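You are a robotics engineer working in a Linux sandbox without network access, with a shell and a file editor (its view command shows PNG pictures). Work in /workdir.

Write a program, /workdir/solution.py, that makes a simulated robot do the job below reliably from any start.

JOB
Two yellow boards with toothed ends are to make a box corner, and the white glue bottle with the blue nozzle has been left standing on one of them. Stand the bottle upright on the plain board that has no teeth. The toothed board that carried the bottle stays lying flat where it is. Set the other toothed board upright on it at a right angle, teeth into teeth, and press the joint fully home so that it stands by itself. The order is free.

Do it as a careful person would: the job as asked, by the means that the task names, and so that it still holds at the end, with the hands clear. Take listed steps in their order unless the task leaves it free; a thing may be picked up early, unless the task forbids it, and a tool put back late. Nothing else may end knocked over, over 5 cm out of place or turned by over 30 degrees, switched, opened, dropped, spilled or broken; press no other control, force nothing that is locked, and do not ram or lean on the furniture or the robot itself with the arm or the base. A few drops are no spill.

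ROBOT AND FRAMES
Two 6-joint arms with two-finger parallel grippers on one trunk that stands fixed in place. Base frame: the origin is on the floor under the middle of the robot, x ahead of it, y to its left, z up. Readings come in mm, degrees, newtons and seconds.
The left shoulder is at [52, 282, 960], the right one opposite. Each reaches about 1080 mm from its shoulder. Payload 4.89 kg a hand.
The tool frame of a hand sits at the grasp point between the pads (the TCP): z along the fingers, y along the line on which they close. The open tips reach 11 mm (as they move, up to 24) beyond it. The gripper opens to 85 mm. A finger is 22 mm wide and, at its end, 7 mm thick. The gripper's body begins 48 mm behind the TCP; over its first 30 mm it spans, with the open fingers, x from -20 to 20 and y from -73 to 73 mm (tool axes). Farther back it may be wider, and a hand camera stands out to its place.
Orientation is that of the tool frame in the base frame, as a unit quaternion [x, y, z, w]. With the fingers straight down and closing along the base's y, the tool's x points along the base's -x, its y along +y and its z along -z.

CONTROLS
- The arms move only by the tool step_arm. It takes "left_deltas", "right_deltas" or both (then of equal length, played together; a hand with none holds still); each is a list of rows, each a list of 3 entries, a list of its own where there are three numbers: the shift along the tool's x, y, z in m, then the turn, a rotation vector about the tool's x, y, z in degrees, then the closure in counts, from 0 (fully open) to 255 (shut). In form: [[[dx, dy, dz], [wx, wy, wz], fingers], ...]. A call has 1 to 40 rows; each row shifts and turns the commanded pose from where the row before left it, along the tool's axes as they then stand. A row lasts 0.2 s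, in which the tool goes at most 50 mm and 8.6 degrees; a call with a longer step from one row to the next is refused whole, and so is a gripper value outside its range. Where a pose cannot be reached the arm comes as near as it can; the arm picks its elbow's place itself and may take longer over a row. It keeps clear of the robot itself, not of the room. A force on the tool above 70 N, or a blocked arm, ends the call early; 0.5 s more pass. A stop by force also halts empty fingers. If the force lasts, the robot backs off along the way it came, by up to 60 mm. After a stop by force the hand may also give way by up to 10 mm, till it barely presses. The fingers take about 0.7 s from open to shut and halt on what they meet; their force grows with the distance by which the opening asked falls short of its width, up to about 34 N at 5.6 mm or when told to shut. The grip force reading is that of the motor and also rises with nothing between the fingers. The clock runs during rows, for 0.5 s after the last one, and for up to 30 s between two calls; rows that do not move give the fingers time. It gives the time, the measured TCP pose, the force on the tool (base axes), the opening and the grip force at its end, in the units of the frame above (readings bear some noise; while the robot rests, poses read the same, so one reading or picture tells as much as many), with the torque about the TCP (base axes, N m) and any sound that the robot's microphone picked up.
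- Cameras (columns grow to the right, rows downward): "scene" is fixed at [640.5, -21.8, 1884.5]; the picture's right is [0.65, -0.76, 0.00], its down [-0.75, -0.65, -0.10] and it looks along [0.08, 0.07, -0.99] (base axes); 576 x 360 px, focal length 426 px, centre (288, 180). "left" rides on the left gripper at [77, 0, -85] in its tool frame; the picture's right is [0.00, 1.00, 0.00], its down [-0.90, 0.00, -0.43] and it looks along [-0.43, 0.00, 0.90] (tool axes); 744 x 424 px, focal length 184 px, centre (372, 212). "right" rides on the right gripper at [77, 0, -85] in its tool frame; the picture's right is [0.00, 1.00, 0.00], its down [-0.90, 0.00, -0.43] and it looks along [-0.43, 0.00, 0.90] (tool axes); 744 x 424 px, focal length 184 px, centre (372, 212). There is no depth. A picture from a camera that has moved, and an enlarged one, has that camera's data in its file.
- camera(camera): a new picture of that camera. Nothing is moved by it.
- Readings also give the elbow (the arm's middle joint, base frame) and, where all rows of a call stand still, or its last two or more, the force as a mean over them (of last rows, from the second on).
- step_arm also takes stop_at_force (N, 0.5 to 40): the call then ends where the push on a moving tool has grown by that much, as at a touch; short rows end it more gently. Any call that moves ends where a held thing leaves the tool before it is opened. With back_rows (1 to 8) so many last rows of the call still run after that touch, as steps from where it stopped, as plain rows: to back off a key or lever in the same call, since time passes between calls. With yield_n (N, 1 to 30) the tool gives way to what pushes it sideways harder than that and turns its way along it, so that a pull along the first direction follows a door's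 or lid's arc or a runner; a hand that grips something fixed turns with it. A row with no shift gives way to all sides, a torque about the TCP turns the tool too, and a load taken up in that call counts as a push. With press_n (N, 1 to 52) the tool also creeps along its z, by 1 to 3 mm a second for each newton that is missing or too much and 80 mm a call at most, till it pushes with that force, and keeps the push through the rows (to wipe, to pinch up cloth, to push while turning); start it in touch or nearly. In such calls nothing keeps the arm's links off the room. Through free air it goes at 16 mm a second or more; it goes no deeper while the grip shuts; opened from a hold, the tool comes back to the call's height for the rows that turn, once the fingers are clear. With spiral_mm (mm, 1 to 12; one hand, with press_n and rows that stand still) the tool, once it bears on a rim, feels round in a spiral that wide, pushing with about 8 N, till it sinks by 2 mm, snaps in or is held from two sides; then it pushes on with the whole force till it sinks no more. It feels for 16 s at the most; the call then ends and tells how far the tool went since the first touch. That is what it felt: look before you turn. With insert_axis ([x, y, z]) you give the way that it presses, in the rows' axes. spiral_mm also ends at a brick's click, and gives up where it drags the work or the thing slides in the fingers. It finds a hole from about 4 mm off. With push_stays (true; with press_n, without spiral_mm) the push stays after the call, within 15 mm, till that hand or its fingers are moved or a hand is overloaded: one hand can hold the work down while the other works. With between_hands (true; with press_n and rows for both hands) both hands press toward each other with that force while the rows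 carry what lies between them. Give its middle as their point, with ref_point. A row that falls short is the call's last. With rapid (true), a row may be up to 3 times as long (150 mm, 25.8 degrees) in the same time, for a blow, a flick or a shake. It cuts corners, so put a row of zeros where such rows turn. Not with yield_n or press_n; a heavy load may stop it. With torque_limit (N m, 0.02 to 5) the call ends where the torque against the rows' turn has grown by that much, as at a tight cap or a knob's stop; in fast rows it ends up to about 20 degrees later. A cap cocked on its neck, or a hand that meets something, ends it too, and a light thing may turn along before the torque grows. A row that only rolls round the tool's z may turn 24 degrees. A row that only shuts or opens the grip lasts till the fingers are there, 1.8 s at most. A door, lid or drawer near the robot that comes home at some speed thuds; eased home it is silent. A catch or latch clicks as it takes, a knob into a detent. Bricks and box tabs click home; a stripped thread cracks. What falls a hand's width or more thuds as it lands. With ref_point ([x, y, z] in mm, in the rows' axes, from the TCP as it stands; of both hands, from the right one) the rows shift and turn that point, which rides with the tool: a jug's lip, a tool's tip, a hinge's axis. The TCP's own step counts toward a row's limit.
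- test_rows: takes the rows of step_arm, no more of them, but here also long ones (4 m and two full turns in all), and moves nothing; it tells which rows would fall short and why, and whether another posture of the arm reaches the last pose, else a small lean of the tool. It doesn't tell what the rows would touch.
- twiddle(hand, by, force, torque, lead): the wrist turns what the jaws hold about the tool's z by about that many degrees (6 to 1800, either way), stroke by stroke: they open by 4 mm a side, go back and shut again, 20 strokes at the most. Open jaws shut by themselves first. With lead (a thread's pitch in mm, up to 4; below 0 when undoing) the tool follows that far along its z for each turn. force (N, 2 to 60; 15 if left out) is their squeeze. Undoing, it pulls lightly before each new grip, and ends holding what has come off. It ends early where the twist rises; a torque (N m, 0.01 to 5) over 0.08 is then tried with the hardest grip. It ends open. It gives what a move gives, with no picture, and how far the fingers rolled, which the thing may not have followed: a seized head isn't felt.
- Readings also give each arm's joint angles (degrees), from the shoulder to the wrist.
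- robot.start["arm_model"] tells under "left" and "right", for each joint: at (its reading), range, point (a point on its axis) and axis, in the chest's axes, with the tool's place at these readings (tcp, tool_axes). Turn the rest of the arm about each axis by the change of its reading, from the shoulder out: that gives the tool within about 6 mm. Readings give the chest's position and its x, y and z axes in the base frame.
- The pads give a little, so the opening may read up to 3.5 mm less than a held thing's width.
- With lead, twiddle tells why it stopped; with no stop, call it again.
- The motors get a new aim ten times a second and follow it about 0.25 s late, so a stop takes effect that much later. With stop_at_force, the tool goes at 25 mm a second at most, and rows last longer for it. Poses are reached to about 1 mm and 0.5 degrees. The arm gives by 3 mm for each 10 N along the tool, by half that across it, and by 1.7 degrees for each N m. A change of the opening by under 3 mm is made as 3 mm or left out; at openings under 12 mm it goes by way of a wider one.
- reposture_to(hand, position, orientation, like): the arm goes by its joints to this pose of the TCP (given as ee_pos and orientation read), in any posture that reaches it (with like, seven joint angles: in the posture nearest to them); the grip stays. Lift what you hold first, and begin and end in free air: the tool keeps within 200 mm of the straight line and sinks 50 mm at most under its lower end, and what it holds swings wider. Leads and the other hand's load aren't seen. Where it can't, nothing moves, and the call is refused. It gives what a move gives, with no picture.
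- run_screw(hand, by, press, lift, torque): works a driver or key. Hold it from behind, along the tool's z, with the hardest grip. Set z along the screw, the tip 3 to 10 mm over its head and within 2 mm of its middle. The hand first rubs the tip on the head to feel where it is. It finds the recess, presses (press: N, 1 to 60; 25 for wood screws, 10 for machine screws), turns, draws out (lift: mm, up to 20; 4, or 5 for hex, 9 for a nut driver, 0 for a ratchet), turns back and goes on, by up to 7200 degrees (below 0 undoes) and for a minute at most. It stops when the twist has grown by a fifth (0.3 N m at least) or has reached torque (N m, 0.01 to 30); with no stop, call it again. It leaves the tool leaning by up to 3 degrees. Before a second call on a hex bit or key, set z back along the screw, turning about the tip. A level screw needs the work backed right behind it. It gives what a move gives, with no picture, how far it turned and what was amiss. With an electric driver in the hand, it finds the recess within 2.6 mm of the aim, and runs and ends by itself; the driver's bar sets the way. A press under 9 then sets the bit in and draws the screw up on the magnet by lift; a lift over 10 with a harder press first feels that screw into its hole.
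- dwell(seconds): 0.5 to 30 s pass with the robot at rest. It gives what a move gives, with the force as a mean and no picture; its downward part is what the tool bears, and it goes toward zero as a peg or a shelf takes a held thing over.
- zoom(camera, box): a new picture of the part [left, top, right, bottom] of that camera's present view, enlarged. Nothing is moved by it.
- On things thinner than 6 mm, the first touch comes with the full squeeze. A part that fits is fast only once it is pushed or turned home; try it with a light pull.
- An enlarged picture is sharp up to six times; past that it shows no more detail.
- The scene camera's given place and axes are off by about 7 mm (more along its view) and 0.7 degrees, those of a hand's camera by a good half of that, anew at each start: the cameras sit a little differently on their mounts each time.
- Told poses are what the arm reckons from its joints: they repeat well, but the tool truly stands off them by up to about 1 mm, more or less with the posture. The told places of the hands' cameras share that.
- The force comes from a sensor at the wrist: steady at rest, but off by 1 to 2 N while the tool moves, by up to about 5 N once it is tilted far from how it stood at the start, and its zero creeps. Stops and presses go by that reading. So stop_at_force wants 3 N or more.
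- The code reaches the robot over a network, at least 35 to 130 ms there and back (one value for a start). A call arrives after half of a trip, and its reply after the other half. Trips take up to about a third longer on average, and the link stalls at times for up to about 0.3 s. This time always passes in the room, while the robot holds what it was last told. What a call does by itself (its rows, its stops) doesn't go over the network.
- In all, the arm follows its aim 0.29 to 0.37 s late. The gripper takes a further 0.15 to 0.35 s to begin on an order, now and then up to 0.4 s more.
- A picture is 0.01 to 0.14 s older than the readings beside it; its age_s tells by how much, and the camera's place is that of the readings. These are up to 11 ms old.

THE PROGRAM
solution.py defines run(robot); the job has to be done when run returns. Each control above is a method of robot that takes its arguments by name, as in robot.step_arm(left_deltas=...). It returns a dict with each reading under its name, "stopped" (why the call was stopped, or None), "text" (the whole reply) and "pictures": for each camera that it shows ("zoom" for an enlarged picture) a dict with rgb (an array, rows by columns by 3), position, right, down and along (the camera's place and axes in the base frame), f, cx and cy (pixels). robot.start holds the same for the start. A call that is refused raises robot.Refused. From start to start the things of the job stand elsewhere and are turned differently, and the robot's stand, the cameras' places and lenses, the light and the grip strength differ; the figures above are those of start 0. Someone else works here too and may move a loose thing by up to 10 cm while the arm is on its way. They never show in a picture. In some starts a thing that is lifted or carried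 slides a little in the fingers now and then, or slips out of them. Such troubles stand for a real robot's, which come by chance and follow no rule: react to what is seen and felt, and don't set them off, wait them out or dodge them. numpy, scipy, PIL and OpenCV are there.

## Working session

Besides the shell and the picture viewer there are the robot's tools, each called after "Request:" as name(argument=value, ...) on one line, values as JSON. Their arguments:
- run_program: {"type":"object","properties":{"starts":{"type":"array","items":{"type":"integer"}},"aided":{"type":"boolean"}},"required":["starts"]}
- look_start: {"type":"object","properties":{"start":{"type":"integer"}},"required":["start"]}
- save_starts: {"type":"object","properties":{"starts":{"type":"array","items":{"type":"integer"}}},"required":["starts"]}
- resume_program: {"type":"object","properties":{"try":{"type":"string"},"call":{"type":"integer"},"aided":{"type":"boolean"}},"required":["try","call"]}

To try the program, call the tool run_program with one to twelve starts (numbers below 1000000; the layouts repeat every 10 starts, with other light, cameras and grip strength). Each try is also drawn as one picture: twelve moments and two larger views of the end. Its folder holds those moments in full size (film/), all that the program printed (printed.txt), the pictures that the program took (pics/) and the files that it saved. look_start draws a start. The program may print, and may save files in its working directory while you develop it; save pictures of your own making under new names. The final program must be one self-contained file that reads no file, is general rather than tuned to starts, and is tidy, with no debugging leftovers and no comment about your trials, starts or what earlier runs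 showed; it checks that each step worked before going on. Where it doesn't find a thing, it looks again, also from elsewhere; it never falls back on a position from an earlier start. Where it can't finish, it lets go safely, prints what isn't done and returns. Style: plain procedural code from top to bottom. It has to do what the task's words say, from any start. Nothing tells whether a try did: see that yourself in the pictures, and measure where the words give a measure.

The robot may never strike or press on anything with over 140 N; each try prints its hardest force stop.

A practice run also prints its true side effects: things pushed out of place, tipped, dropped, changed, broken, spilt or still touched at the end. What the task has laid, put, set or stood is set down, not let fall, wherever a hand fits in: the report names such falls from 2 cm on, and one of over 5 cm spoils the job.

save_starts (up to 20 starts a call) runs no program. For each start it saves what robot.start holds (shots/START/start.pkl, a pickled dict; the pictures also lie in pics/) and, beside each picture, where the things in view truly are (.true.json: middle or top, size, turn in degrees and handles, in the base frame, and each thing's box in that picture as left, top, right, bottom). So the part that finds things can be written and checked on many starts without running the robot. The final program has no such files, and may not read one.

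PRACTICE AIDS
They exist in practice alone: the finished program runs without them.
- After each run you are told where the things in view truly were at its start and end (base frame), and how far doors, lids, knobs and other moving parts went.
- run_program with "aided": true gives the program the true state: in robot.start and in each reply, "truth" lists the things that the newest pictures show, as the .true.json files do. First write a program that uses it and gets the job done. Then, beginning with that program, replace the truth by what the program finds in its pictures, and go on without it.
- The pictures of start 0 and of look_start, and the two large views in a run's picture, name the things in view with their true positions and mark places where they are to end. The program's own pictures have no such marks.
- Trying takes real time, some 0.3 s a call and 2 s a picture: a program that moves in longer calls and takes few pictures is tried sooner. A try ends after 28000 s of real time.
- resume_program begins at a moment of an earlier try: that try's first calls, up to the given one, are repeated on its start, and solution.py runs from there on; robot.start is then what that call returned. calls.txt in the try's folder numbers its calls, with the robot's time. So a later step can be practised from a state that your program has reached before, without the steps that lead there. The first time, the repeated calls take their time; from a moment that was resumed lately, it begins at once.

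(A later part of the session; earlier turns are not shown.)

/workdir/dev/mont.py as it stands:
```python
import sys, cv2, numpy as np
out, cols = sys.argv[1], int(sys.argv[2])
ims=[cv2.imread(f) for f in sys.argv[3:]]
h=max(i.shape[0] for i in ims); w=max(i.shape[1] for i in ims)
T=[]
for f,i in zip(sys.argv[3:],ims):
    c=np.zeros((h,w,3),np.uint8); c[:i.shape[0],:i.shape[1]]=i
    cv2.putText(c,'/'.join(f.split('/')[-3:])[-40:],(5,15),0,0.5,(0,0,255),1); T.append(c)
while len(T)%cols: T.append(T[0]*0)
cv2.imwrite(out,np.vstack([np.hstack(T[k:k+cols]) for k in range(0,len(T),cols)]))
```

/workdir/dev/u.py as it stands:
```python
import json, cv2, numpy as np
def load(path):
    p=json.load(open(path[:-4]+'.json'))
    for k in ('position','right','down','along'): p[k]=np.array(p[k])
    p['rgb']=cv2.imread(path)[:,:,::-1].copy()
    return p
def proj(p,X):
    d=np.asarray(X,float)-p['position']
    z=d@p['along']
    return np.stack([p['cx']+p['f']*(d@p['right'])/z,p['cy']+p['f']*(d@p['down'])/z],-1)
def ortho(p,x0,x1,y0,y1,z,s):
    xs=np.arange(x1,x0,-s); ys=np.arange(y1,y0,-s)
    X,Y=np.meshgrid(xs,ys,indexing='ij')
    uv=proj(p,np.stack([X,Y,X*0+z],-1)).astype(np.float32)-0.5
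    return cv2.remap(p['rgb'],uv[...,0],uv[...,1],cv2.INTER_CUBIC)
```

View /workdir/m.png

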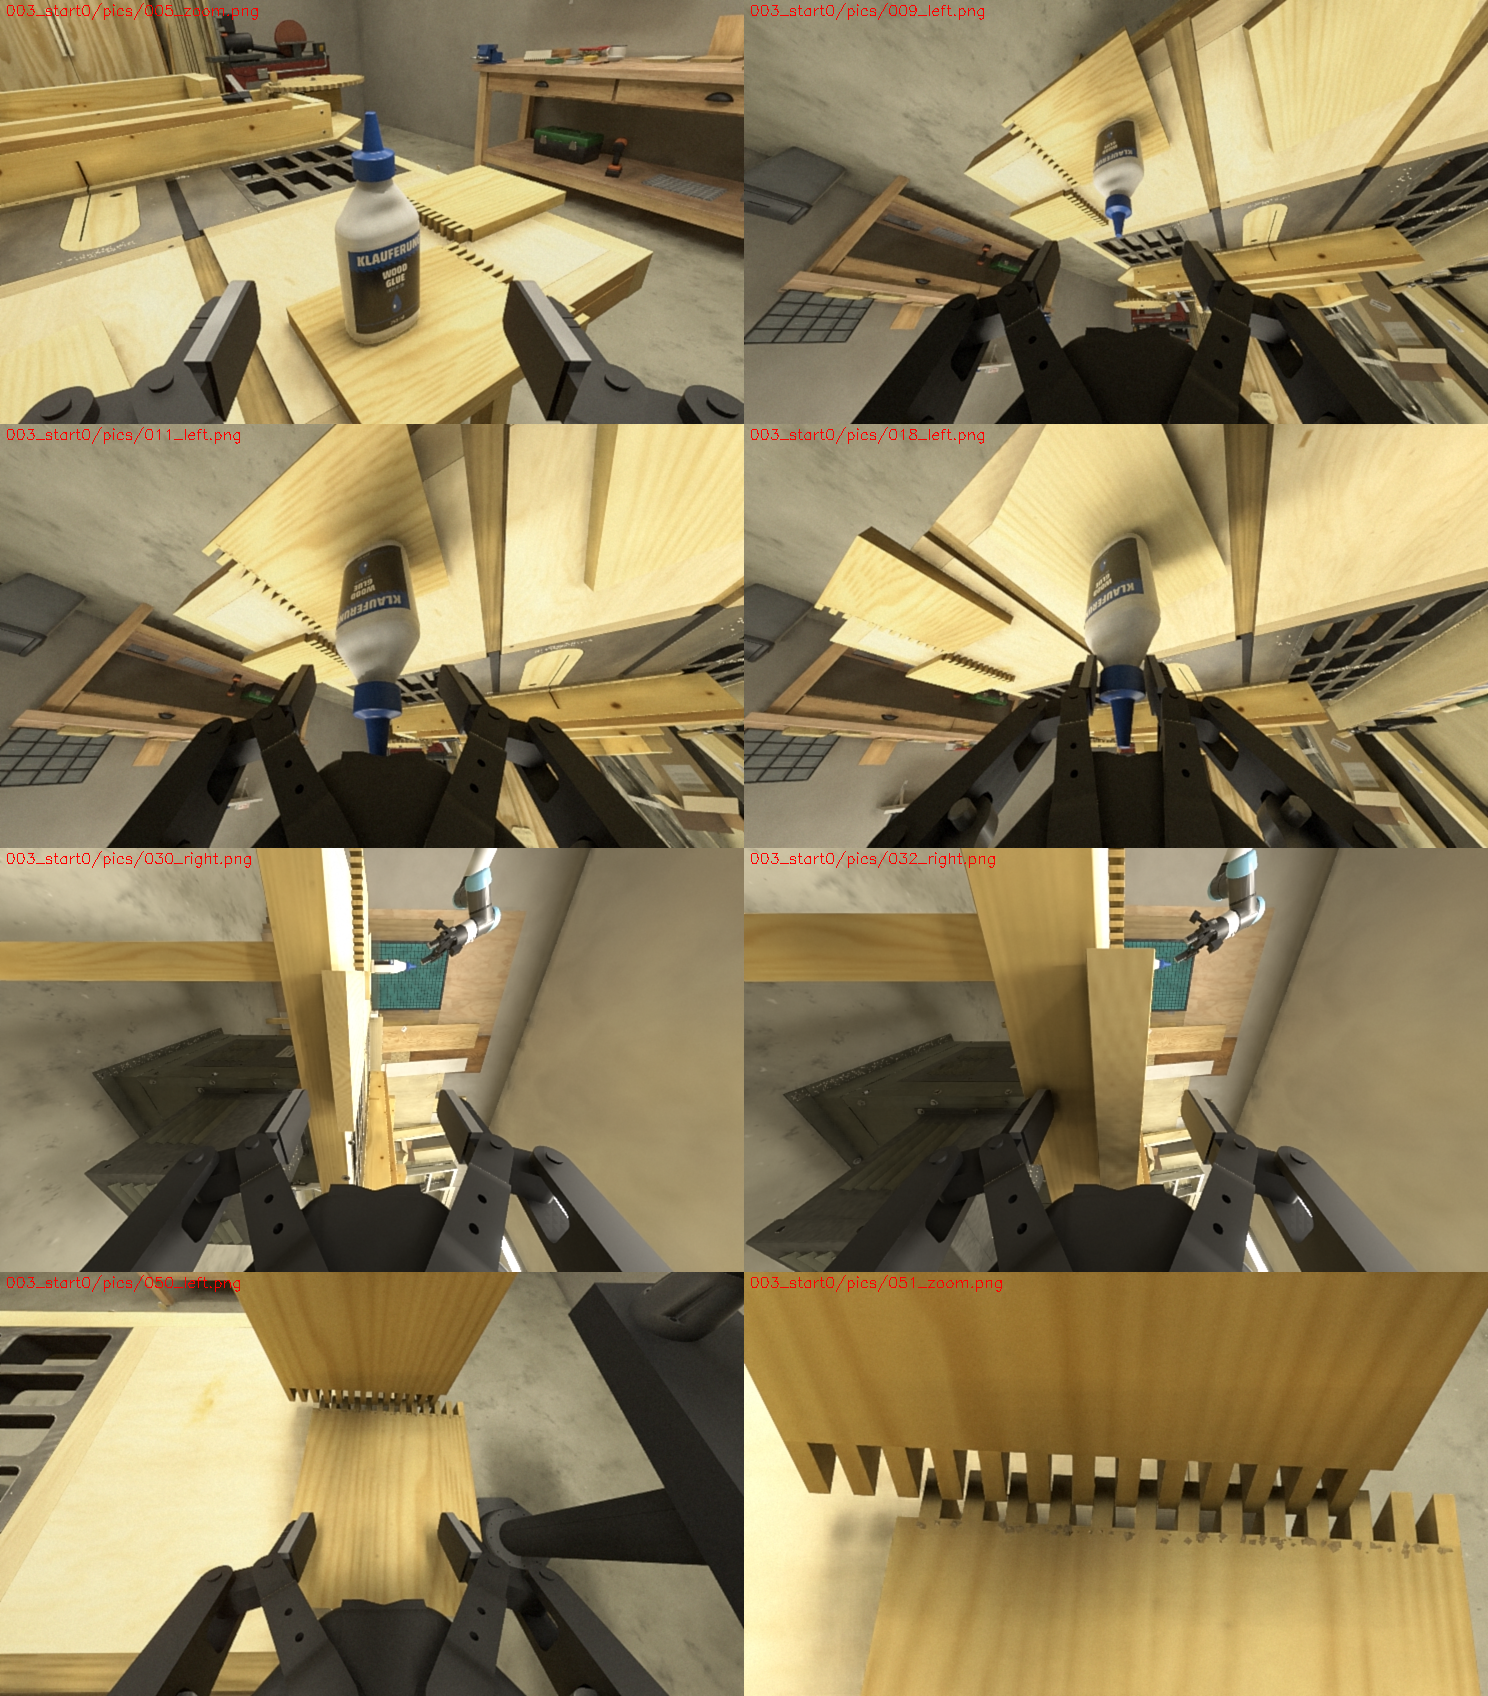

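```bash
cd /workdir; python3 -c "
import sys; sys.path.insert(0,'dev')
from u import *
p=load('runs/003_start0/pics/005_zoom.png')
c=np.array([710,30,0.]); d=c-p['position']; d[2]=0; d/=np.linalg.norm(d); n=np.array([d[1],-d[0],0])
a=np.arange(-50,50,0.25); z=np.arange(1080,880,-0.25)
Z,A=np.meshgrid(z,a,indexing='ij')
X=c+A[...,None]*n+Z[...,None]*np.array([0,0,1.])
uv=proj(p,X).astype(np.float32)-.5
im=cv2.remap(p['rgb'],uv[...,0],uv[...,1],cv2.INTER_CUBIC)
for k in range(0,200,10):
    cv2.line(im,(0,k*4),(60,k*4),(255,0,0),1); cv2.putText(im,str(1080-k-889),(0,k*4-2),0,0.4,(255,0,0))
for k in range(0,100,10): cv2.line(im,(k*4,0),(k*4,20),(255,0,0),1)
b=ortho(load('runs/002_start0/pics/003_right.png'),600,1000,-380,-80,870,0.5)
for y in range(-380,-80,20): cv2.line(b,(int((-80-y)*2),0),(int((-80-y)*2),30),(255,0,0),1); cv2.putText(b,str(y),(int((-80-y)*2),42),0,0.35,(255,0,0))
for x in range(600,1000,20): cv2.line(b,(0,int((1000-x)*2)),(30,int((1000-x)*2)),(255,0,0),1); cv2.putText(b,str(x),(0,int((1000-x)*2)-2),0,0.35,(255,0,0))
cv2.imwrite('m.png',np.hstack([im,b])[:,:,::-1])
print(p['position'])
"
cat > dev/kin.py <<'EOF'
import numpy as np
from scipy.spatial.transform import Rotation as Rot
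J=[0,1,3,4,5,6]
def fk(m,q,chest=np.array([0,0,960.])):
    R=np.eye(3); t=np.zeros(3); ax=[]; pt=[]
    for j,a in zip(J,q):
        w=np.array(m['axis'][j]); w=w/np.linalg.norm(w); p=np.array(m['point'][j])
        ax.append(R@w); pt.append(R@p+t+chest)
        Q=Rot.from_rotvec(w*np.radians(a-m['at'][j])).as_matrix()
        t=t+R@(p-Q@p); R=R@Q
    return R@np.array(m['tcp'])+t+chest, R@np.array(m['tool_axes']).T, np.array(ax), np.array(pt)
def ik(m,q,p,R):
    q=np.array(q,float)
    for i in range(60):
        p0,R0,ax,pt=fk(m,q)
        e=np.r_[(p-p0)/300,Rot.from_matrix(R@R0.T).as_rotvec()]
        if np.linalg.norm(e)<1e-4: return q
        Jm=np.vstack([np.cross(ax,p0-pt).T/300,ax.T])
        d=np.linalg.solve(Jm.T@Jm+1e-5*np.eye(6),Jm.T@e)
        q+=np.degrees(d*min(1,0.3/np.abs(d).max()))
    return None
def follow(m,q,p1,R1):
    p0,R0,_,_=fk(m,q); w=Rot.from_matrix(R0.T@R1).as_rotvec()
    n=int(max(2,np.linalg.norm(p1-p0)/30,np.degrees(np.linalg.norm(w))/4)); out=[]
    for i in range(1,n+1):
        q=ik(m,q,p0+(p1-p0)*i/n,R0@Rot.from_rotvec(w*i/n).as_matrix())
        if q is None: return None
        out.append(q)
    return np.array(out)
def frame(z, x):
    z = np.array(z, float); z /= np.linalg.norm(z)
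    x = np.array(x, float); x -= z*(x@z); x /= np.linalg.norm(x)
    return np.column_stack([x, np.cross(z, x), z])
EOF
python3 -c "
import sys; sys.path.insert(0,'dev')
from kin import *
import pickle
np.set_printoptions(precision=0,suppress=True,linewidth=200)
s=pickle.load(open('shots/0/start.pkl','rb')); m=s['arm_model']['right']
q0=np.array(m['at'])[J]
print(fk(m,[-18.5,79,20.2,8.7,18.4,-90.4])[:2])
for a in (35,45,55):
  for (x,y) in [(865,-233),(865,-283),(915,-233),(815,-283),(915,-183),(765,-283),(960,-283)]:
    ar=np.radians(a); z=np.array([np.sin(ar),np.cos(ar),0]); RG=frame(z,[1,-1,0]); RU=frame([np.sin(ar),0,-np.cos(ar)],[1,0,1])
    g=np.array([x,y-102.5+13,879.5])
    Rm=frame([np.sin(ar),0,-np.cos(ar)],[0,-1,0])
    q=q0; ok=True; L=[]
    for p,R in [(np.array([620,-380,1100.]),Rm),(g+[0,-60,120],RG),(g+[0,-60,0],RG),(g,RG),(g+[0,0,40],RG),(np.array([x-168,y+100,1130.]),RU),(np.array([x-168,y+120,1070.]),RU)]:
        Q=follow(m,q,p,R)
        if Q is None: ok=False; break
        q=Q[-1]; L.append(Q)
    if ok:
        A=np.vstack(L); print(a,x,y,'grasp',L[3][-1],'ins',L[-1][-1],'min',A.min(0),'max',A.max(0))
    else: print(a,x,y,'fail',len(L))
"

```

```text
[ 506.4  147.6 1105. ]
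(array([ 865., -306.,  879.]), array([[-1.,  0.,  0.],
       [ 0., -0.,  1.],
       [ 0.,  1.,  0.]]))
35 865 -233 grasp [-20.  74.  66. 230.  15. -90.] ins [  18.   17.   96.  147.  100. -165.] min [ -25.   -7.   63.   86.   10. -166.] max [ 18.  75. 120. 230. 100.   7.]
35 865 -283 grasp [-24.  75.  64. 228.  11. -90.] ins [  13.   14.  100.  148.   98. -169.] min [ -29.   -7.   60.   86.    6. -171.] max [ 13.  76. 120. 228.  99.   7.]
35 915 -233 grasp [-19.  79.  52. 222.  16. -90.] ins [  17.   23.   88.  145.  100. -166.] min [ -24.   -7.   49.   86.   12. -168.] max [ 17.  81. 118. 222. 100.   7.]
35 815 -283 grasp [-26.  70.  76. 236.   9. -90.] ins [  15.    8.  107.  150.   98. -168.] min [ -31.   -7.   72.   86.    4. -170.] max [ 15.  72. 122. 236.  99.   7.]
35 915 -183 grasp [-15.  79.  54. 223.  20. -90.] ins [  21.   26.   83.  142.  102. -162.] min [ -21.   -7.   52.   86.   16. -164.] max [ 21.  79. 118. 223. 102.   7.]
35 765 -283 grasp [-28.  67.  86. 243.   7. -90.] ins [  16.    3.  113.  150.   99. -166.] min [ -33.   -7.   82.   86.    2. -169.] max [ 16.  68. 124. 243.  99.   7.]
35 960 -283 grasp [-21.  88.  32. 210.  14. -90.] ins [  11.   25.   85.  144.   97. -171.] min [ -26.   -7.   24.   86.   10. -172.] max [ 11.  92. 118. 210.  99.   7.]
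45 865 -233 grasp [-19.  71.  75. 235.  26. -90.] ins [  19.   17.  102.  163.  104. -166.] min [ -24.   -8.   73.   86.   21. -167.] max [ 19.  71. 125. 235. 104.   8.]
45 865 -283 grasp [-23.  71.  73. 234.  22. -90.] ins [  14.   14.  106.  165.  100. -170.] min [ -28.   -8.   70.   86.   17. -171.] max [ 14.  72. 125. 234. 102.   8.]
45 915 -233 grasp [-17.  75.  63. 228.  28. -90.] ins [  18.   23.   95.  161.  103. -167.] min [ -22.   -8.   60.   86.   23. -169.] max [ 18.  76. 124. 228. 103.   8.]
45 815 -283 grasp [-25.  67.  84. 241.  20. -90.] ins [  16.    9.  113.  166.  101. -169.] min [ -30.   -8.   80.   86.   15. -170.] max [ 16.  69. 126. 241. 102.   8.]
45 915 -183 grasp [-13.  75.  63. 228.  32. -90.] ins [  22.   26.   90.  158.  106. -164.] min [ -19.   -8.   62.   86.   27. -165.] max [ 22.  75. 124. 228. 106.   8.]
45 765 -283 grasp [-27.  65.  93. 248.  18. -90.] ins [  18.    3.  119.  166.  102. -167.] min [ -33.   -8.   84.   86.   12. -169.] max [ 18.  65. 128. 248. 102.   8.]
45 960 -283 grasp [-20.  81.  47. 218.  25. -90.] ins [  12.   25.   91.  161.   99. -171.] min [ -25.   -8.   43.   86.   21. -173.] max [ 12.  83. 124. 218. 102.   8.]
55 865 -233 grasp [-17.  68.  81. 240.  38. -90.] ins [  20.   20.  107.  179.  107. -168.] min [ -22.   -9.   80.   87.   33. -169.] max [ 20.  69. 131. 240. 107.   8.]
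55 865 -283 grasp [-21.  69.  80. 239.  34. -90.] ins [  15.   17.  111.  182.  102. -171.] min [ -26.   -9.   78.   87.   29. -173.] max [ 15.  70. 131. 239. 105.   8.]
55 915 -233 grasp [-15.  72.  70. 232.  40. -90.] ins [  19.   25.   99.  177.  105. -169.] min [ -21.   -9.   69.   87.   35. -170.] max [ 19.  73. 131. 232. 105.   8.]
55 815 -283 grasp [-23.  65.  90. 246.  32. -90.] ins [  17.   11.  118.  183.  104. -170.] min [ -29.   -9.   84.   87.   26. -172.] max [ 17.  66. 131. 246. 105.   8.]
55 915 -183 grasp [-11.  72.  70. 233.  44. -90.] ins [  23.   28.   94.  175.  109. -166.] min [ -17.   -9.   70.   87.   39. -167.] max [ 23.  72. 131. 233. 109.   8.]
55 765 -283 grasp [-25.  63.  99. 252.  30. -90.] ins [  19.    6.  124.  184.  105. -169.] min [ -31.   -9.   84.   87.   24. -171.] max [ 19.  64. 132. 252. 105.   8.]
55 960 -283 grasp [-18.  77.  57. 224.  37. -90.] ins [  13.   26.   96.  177.  100. -173.] min [ -23.   -9.   54.   87.   32. -174.] max [ 13.  79. 131. 224. 105.   8.]
```

View /workdir/m.png

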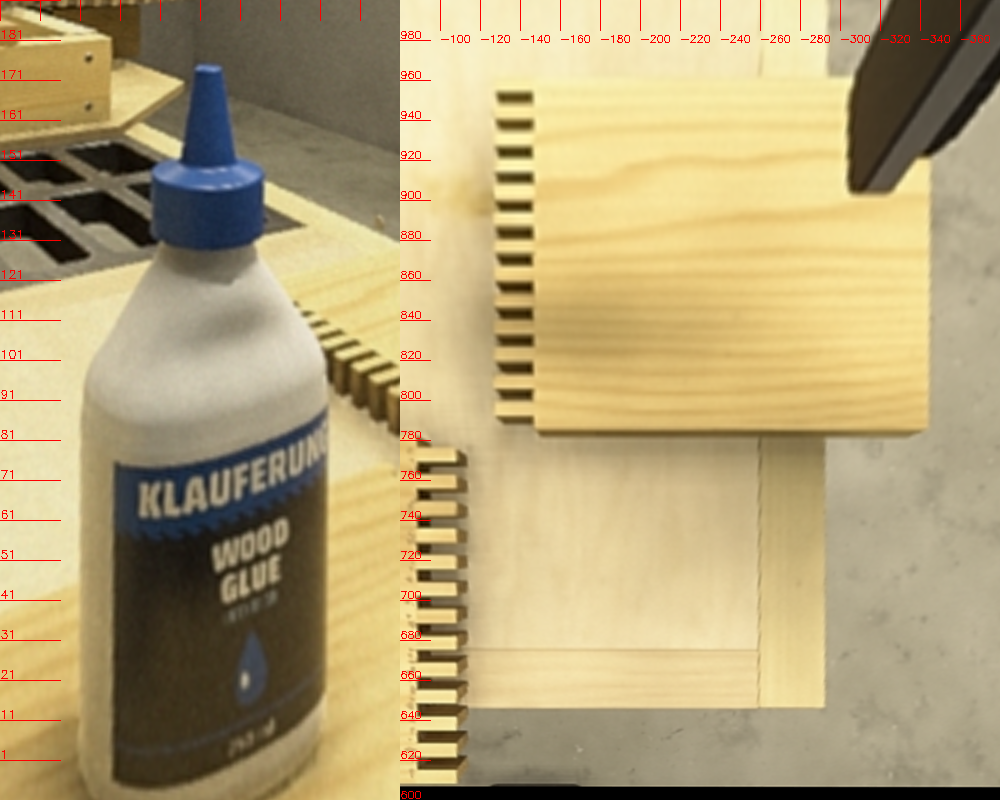

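```bash
cd /workdir; cat > dev/base.py <<'EOF'
import numpy as np, cv2, pickle
from scipy.spatial.transform import Rotation as Rot
np.set_printoptions(precision=2, suppress=True, linewidth=200)
S = {'cmd': {}, 'grip': {'left':0,'right':0}, 'truth': {}}
def keep(r):
    if 'left_ee_pos' in r: S['last'] = r
    for t in r.get('truth') or []:
        n = t['name'].replace('yellow pine ','')
        old = S['truth'].get(n)
        if old is None or old['centre'] != t['centre'] or old['yaw'] != t['yaw']:
            print('      truth', S['last']['time_s'], n, t['centre'], t['yaw'], t['tilt'], t['foot_top_z'])
        S['truth'][n] = t
    return r
def pose(hand):
    r = S['last']
    return np.array(r[hand+'_ee_pos'], float), Rot.from_quat(r[hand+'_orientation']).as_matrix()
def begin(robot):
    keep(robot.start)
    for h in ('left','right'): S['cmd'][h] = pose(h)
def frame(z, x):
    z = np.array(z, float); z /= np.linalg.norm(z)
    x = np.array(x, float); x -= z*(x@z); x /= np.linalg.norm(x)
    return np.column_stack([x, np.cross(z, x), z])
def rot(v): return Rot.from_rotvec(np.radians(np.array(v,float))).as_matrix()
DOWN = frame([0,0,-1],[-1,0,0])
def rows_to(p0, R0, p1, R1, grip, mm=40, deg=8):
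    w = Rot.from_matrix(R0.T@R1).as_rotvec()
    n = int(max(1, np.ceil(np.linalg.norm(p1-p0)/mm), np.ceil(np.degrees(np.linalg.norm(w))/deg)))
    rows = []
    for i in range(n):
        R = R0@Rot.from_rotvec(w*i/n).as_matrix()
        rows.append([(R.T@(p1-p0)/n/1000).tolist(), np.degrees(w/n).tolist(), int(grip)])
    return rows
def report(tag, hand, r):
    p, R = S['cmd'][hand]; p1, R1 = pose(hand)
    print(tag, hand, np.round(p,1), '->', p1, 'ang', np.round(np.degrees(Rot.from_matrix(R1@R.T).as_rotvec()),1), 'F', r[hand+'_ft_force'], 'T', r[hand+'_ft_torque'], 'w', r[hand+'_gripper_width'], r[hand+'_grasp_force'], 't', r['time_s'], (r['stopped'] or '')[:90], [l for l in r['text'].split('\n') if 'sound' in l or 'hear' in l or 'micro' in l])
def path(robot, hand, poses, grip=None, mm=40, deg=8, rest=0, **kw):
    if grip is not None: S['grip'][hand] = grip
    g = S['grip'][hand]
    rows = []; p0, R0 = S['cmd'][hand]
    for p, R in poses:
        p = np.array(p, float)
        rows += rows_to(p0, R0, p, R, g, mm, deg); p0, R0 = p, R
    rows += [[[0,0,0],[0,0,0],g]]*rest
    S['cmd'][hand] = (p0, R0)
    for k in range(0, len(rows), 40):
        r = robot.step_arm(**{hand+'_deltas': rows[k:k+40]}, **kw); S['last'] = r
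        if r['stopped']: break
    report('move', hand, r); keep(r)
    if r['stopped']: S['cmd'][hand] = pose(hand)
    return r
def move(robot, hand, p, R, grip=None, **kw):
    return path(robot, hand, [(p,R)], grip, **kw)
def hold(robot, hand, grip=None, n=1, **kw):
    return path(robot, hand, [], grip, rest=n, **kw)
def T(n): return np.array(S['truth'][n]['centre'], float)
def cam(robot, c): return keep(robot.camera(camera=c))['pictures'][c]
def zoom(robot, c, box): return keep(robot.zoom(camera=c, box=box))['pictures']['zoom']
EOF
cat dev/base.py > solution.py; cat >> solution.py <<'EOF'
def run(robot):
    begin(robot)
    move(robot,'right',[640,-250,1200],DOWN)
    cam(robot,'right')
    cap = T('glue bottle'); cap[2] = 889+155
    a = np.radians(-20); t = np.radians(25)
    out = np.array([np.cos(a), np.sin(a), 0])
    z = out*np.sin(t) + np.array([0,0,-np.cos(t)])
    RB = frame(z, -out)
    move(robot,'left',cap-z*90,RB,0,rest=2)
    cam(robot,'left')
    cap = T('glue bottle'); cap[2] = 889+155
    move(robot,'left',cap-z*50,RB,0)
    move(robot,'left',cap,RB,0, mm=15,rest=2)
    cam(robot,'left')
    hold(robot,'left',255)
    move(robot,'left',cap+[0,0,25],RB, mm=10,rest=3)
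    cam(robot,'left')
    g = T('uncut blank'); g[2] = cap[2]
    move(robot,'left',g+[0,0,25],RB, mm=20,rest=3)
    cam(robot,'left')
    r = move(robot,'left',g-[0,0,8],RB, mm=3, stop_at_force=4)
    hold(robot,'left',0)
    move(robot,'left',g-z*100,RB,0, mm=30)
    cam(robot,'left')
    # board
    s = np.sqrt(.5)
    RG = frame([s,s,0],[-1,1,0])
    cam(robot,'right')
    e = T('end board')+[0,0,.5]; g = e+[0,-102.5+13,0]
    path(robot,'right',[([640,-380,1130],frame([s,0,-s],[-1,0,-1])),(g+[-20,-70,120],RG),(g+[-20,-70,0],RG)],100,deg=6,rest=2)
    print(S['last']['right_joint angles'])
    cam(robot,'right')
    e = T('end board')+[0,0,.5]; g = e+[0,-102.5+13,0]
    move(robot,'right',g+[0,-45,0],RG,mm=20,rest=2)
    cam(robot,'right')
    move(robot,'right',g,RG,mm=5,stop_at_force=4,rest=2)
    cam(robot,'right')
    hold(robot,'right',255)
    hold(robot,'right',255,3)
    cam(robot,'right')
    move(robot,'right',g+[0,0,30],RG,mm=10,rest=3)
    tip = e+[0,102.5,30]
    ps = [(tip+rot([-k,0,0])@np.array([0,-192,0]), rot([-k,0,0])@RG) for k in range(5,91,5)]
    path(robot,'right',ps,rest=3)
    print(S['last']['right_joint angles'])
    RU = ps[-1][1]
    j = T('side board')+[0,-102.5+9.5,10]
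    move(robot,'right',j+[0,0,192+20],RU,mm=20,rest=3)
    print(S['last']['right_joint angles'])
    cam(robot,'right')
    t = np.radians(25)
    RV = frame([0,-np.sin(t),-np.cos(t)],[0,1,0])
    path(robot,'left',[(j+[0,220,280],RV),(j+[0,110,150],RV),(j+[0,65,119],RV)],rest=3)
    print(S['last']['left_joint angles'])
    cam(robot,'left')
    zoom(robot,'left',[286,130,458,228])
    cam(robot,'scene')
    for dz in (10,3):
        move(robot,'right',j+[0,0,192+dz],RU,mm=5,rest=3,stop_at_force=4)
        zoom(robot,'left',[286,130,458,228])
EOF
```

```text
(no output)
```

Request:
run_program(starts=[0], aided=true)

```text
start 0: the program ran to its end; ended at 57 s after 38 calls; force stops 0; side effects: pine end is still touched; picture: runs/004_start0/film.png
truly, at the start (base frame, mm): glue bottle middle [710.0, 30.0, 976.0], turned -90.0 degrees; uncut blank middle [760.0, 303.0, 879.0], turned 12.0 degrees; yellow pine side board middle [697.0, -10.0, 879.0], turned -90.0 degrees
truly, at the end (base frame, mm): glue bottle middle [760.0, 303.0, 976.0], turned -90.0 degrees; uncut blank middle [760.0, 303.0, 879.0], turned 12.0 degrees; yellow pine side board middle [697.0, -10.0, 879.0], turned -90.0 degrees; yellow pine end board middle [698.0, -104.0, 993.0], turned -90.0 degrees
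 1064.0]
move left [ 720.3  317.5 1134.6] -> [ 720.   316.6 1134.7] ang [-0.2 -0.1 -0.2] F [-0.4, -0.8, 0.1] T [0.12, -0.08, 0.04] w 85.2 0.1 t 22.9  []
move right [ 845.  -392.5  879.5] -> [ 844.4 -392.8  878.7] ang [-0.1  0.   0.1] F [-0.2, -0.5, 4.7] T [-0.51, 0.56, 0.04] w 52.4 0.1 t 29.5  []
[-25.5, 69.9, 0.0, 76.6, 236.3, 19.5, 89.7]
move right [ 865.  -367.5  879.5] -> [ 864.3 -367.9  879.1] ang [-0.   0.1  0. ] F [0.1, -0.2, 3.6] T [-0.4, 0.43, 0.03] w 52.4 0.1 t 31.2  []
move right [ 865.  -322.5  879.5] -> [ 864.5 -323.5  878.9] ang [-0.   0.1  0. ] F [-0.1, -0.6, 3.5] T [-0.39, 0.43, 0.03] w 52.0 0.0 t 34.3  []
move right [ 865.  -322.5  879.5] -> [ 864.4 -323.6  879.2] ang [ 0.   0.1 -0. ] F [0.9, -0.2, 3.5] T [-0.59, 0.34, 0.08] w 18.8 33.5 t 36.6  []
      truth 36.6 end board [865.0, -233.0, 880.0] 89.0 90 [870.0, 889.0]
move right [ 865.  -322.5  879.5] -> [ 864.4 -323.6  879.2] ang [ 0.   0.1 -0. ] F [-0.6, -0.6, 6.1] T [-0.4, 0.63, -0.04] w 18.8 33.8 t 38.0  []
      truth 38.0 end board [865.0, -233.0, 879.0] 65.0 90 [870.0, 889.0]
      truth 38.0 end board [865.0, -233.0, 879.0] 86.0 90 [870.0, 889.0]
move right [ 865.  -322.5  909.5] -> [ 864.7 -323.5  908.9] ang [-0.3  0.  -0. ] F [-0.1, -0.2, -0.3] T [-0.72, 0.44, -0.01] w 18.8 33.2 t 40.1  []
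      truth 40.1 end board [865.0, -233.0, 908.0] -90.0 90 [898.0, 919.0]
move right [ 865.  -130.5 1101.5] -> [ 864.8 -131.7 1100. ] ang [-0.3 -0.   0. ] F [1.4, -0.2, -2.5] T [0.0, 0.3, 0.01] w 18.8 33.8 t 45.1  []
      truth 45.1 end board [866.0, -132.0, 1010.0] -90.0 1 [907.0, 1112.0]
[13.4, 33.7, 0.0, 72.8, 150.7, 99.6, 9.4]
move right [ 697. -103. 1101.] -> [ 696.8 -103.4 1099.7] ang [-0.3 -0.   0. ] F [1.3, -0.3, -1.8] T [0.02, 0.37, 0.02] w 18.8 34.3 t 48.2  []
      truth 48.2 end board [698.0, -104.0, 1009.0] -90.0 1 [907.0, 1112.0]
[20.5, 16.2, 0.0, 98.7, 158.0, 104.5, 14.6]
move left [ 697.  -38. 1008.] -> [ 696.3  -38.9 1007.3] ang [ 0.3 -0.3 -0.2] F [1.1, -0.3, 0.1] T [0.06, 0.14, -0.1] w 85.2 0.1 t 52.9  []
[18.8, 34.2, 0.0, 70.5, 113.3, 66.8, -69.7]
move right [ 697. -103. 1091.] -> [ 697.  -102.8 1090.2] ang [-0.3 -0.   0. ] F [0.4, 0.4, -2.4] T [-0.05, 0.22, -0.06] w 18.8 34.1 t 55.0  []
      truth 55.0 end board [698.0, -104.0, 1000.0] -90.0 1 [897.0, 1102.0]
move right [ 697. -103. 1084.] -> [ 696.5 -103.8 1083.4] ang [-0.3  0.1  0. ] F [1.0, 0.9, -1.4] T [-0.1, 0.36, -0.09] w 18.8 34.1 t 56.9  []
      truth 56.9 end board [698.0, -104.0, 993.0] -90.0 1 [890.0, 1096.0]
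```

```bash
cd /workdir; head -20 runs/004_start0/printed.txt | cut -c1-230; P=runs/004_start0/pics; ls $P | grep png | tr '\n' ' '; L=($(ls $P/*.png)); n=${#L[@]}; python3 dev/mont.py m.png 2 ${L[@]:$((n-8)):8}
```

```text
      truth 0.0 glue bottle [710.0, 30.0, 976.0] -90.0 0 [889.0, 1064.0]
      truth 0.0 uncut blank [760.0, 303.0, 879.0] 12.0 0 [870.0, 889.0]
      truth 0.0 side board [697.0, -10.0, 879.0] -90.0 0 [870.0, 889.0]
move right [ 640. -250. 1200.] -> [ 640.  -250.1 1199.7] ang [0.  0.1 0. ] F [0.1, 0.2, 0.2] T [-0.05, 0.02, -0.02] w 85.2 0.1 t 1.6  []
      truth 1.6 end board [865.0, -233.0, 879.0] 90.0 90 [870.0, 889.0]
move left [ 674.3   43.  1125.6] -> [ 673.6   42.9 1125.8] ang [-0.2  0.2  0.1] F [0.3, 0.5, 0.8] T [-0.01, 0.06, -0.02] w 85.2 0.1 t 4.4  []
move left [ 690.1   37.2 1089.3] -> [ 689.8   36.9 1089.4] ang [-0.   0.3  0.2] F [0.7, -0.2, 0.7] T [0.07, 0.11, 0.0] w 85.2 0.0 t 5.5  []
move left [ 710.   30. 1044.] -> [ 709.5   30.3 1044.3] ang [-0.2  0.2  0.1] F [0.6, 0.3, 0.5] T [0.01, 0.09, -0.03] w 85.2 0.0 t 7.5  []
move left [ 710.   30. 1044.] -> [ 709.4   30.3 1044.5] ang [-0.2  0.2  0.1] F [0.0, -0.2, 0.6] T [0.04, 0.02, -0.01] w 29.6 33.8 t 10.2  []
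      truth 10.2 glue bottle [710.0, 30.0, 977.0] -90.0 0 [889.0, 1064.0]
move left [ 710.   30. 1069.] -> [ 709.4   30.7 1068.9] ang [-0.2  0.2  0.1] F [0.4, 0.4, -2.4] T [-0.02, 0.04, -0.02] w 29.6 33.5 t 12.2  []
      truth 12.2 glue bottle [710.0, 30.0, 1001.0] -90.0 0 [913.0, 1088.0]
move left [ 760.  303. 1069.] -> [ 759.6  302.2 1068.8] ang [-0.2  0.2  0.1] F [-0.4, 0.9, -2.3] T [-0.08, -0.07, -0.06] w 29.6 33.1 t 16.5  []
      truth 16.5 glue bottle [760.0, 302.0, 1001.0] -90.0 0 [913.0, 1088.0]
move left [ 760.  303. 1036.] -> [ 759.3  303.  1044.5] ang [-0.2  0.2  0.1] F [0.0, -0.3, -1.2] T [0.08, 0.0, 0.01] w 29.6 33.3 t 19.3 stopped in row 11 (left hand): the force on the tool changed by as much as was asked; the  []
      truth 19.3 glue bottle [760.0, 303.0, 977.0] -90.0 0 [889.0, 1064.0]
move left [ 759.3  303.  1044.5] -> [ 759.6  302.9 1044.7] ang [0. 0. 0.] F [0.1, -0.2, 0.9] T [0.07, 0.03, 0.01] w 85.2 0.1 t 21.3  []
      truth 21.3 glue bottle [760.0, 303.0, 976.0] -90.0 0 [889.0, 1064.0]
move left [ 720.3  317.5 1134.6] -> [ 720.   316.6 1134.7] ang [-0.2 -0.1 -0.2] F [-0.4, -0.8, 0.1] T [0.12, -0.08, 0.04] w 85.2 0.1 t 22.9  []
move right [ 845.  -392.5  879.5] -> [ 844.4 -392.8  878.7] ang [-0.1  0.   0.1] F [-0.2, -0.5, 4.7] T [-0.51, 0.56, 0.04] w 52.4 0.1 t 29.5  []
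000_left.png 000_right.png 000_scene.png 002_right.png 004_left.png 008_left.png 012_left.png 014_left.png 019_left.png 020_right.png 023_right.png 025_right.png 027_right.png 031_right.png 036_right.png 039_left.png 040_zoom.png 041_scene.png 043_zoom.png 045_zoom.png 
```

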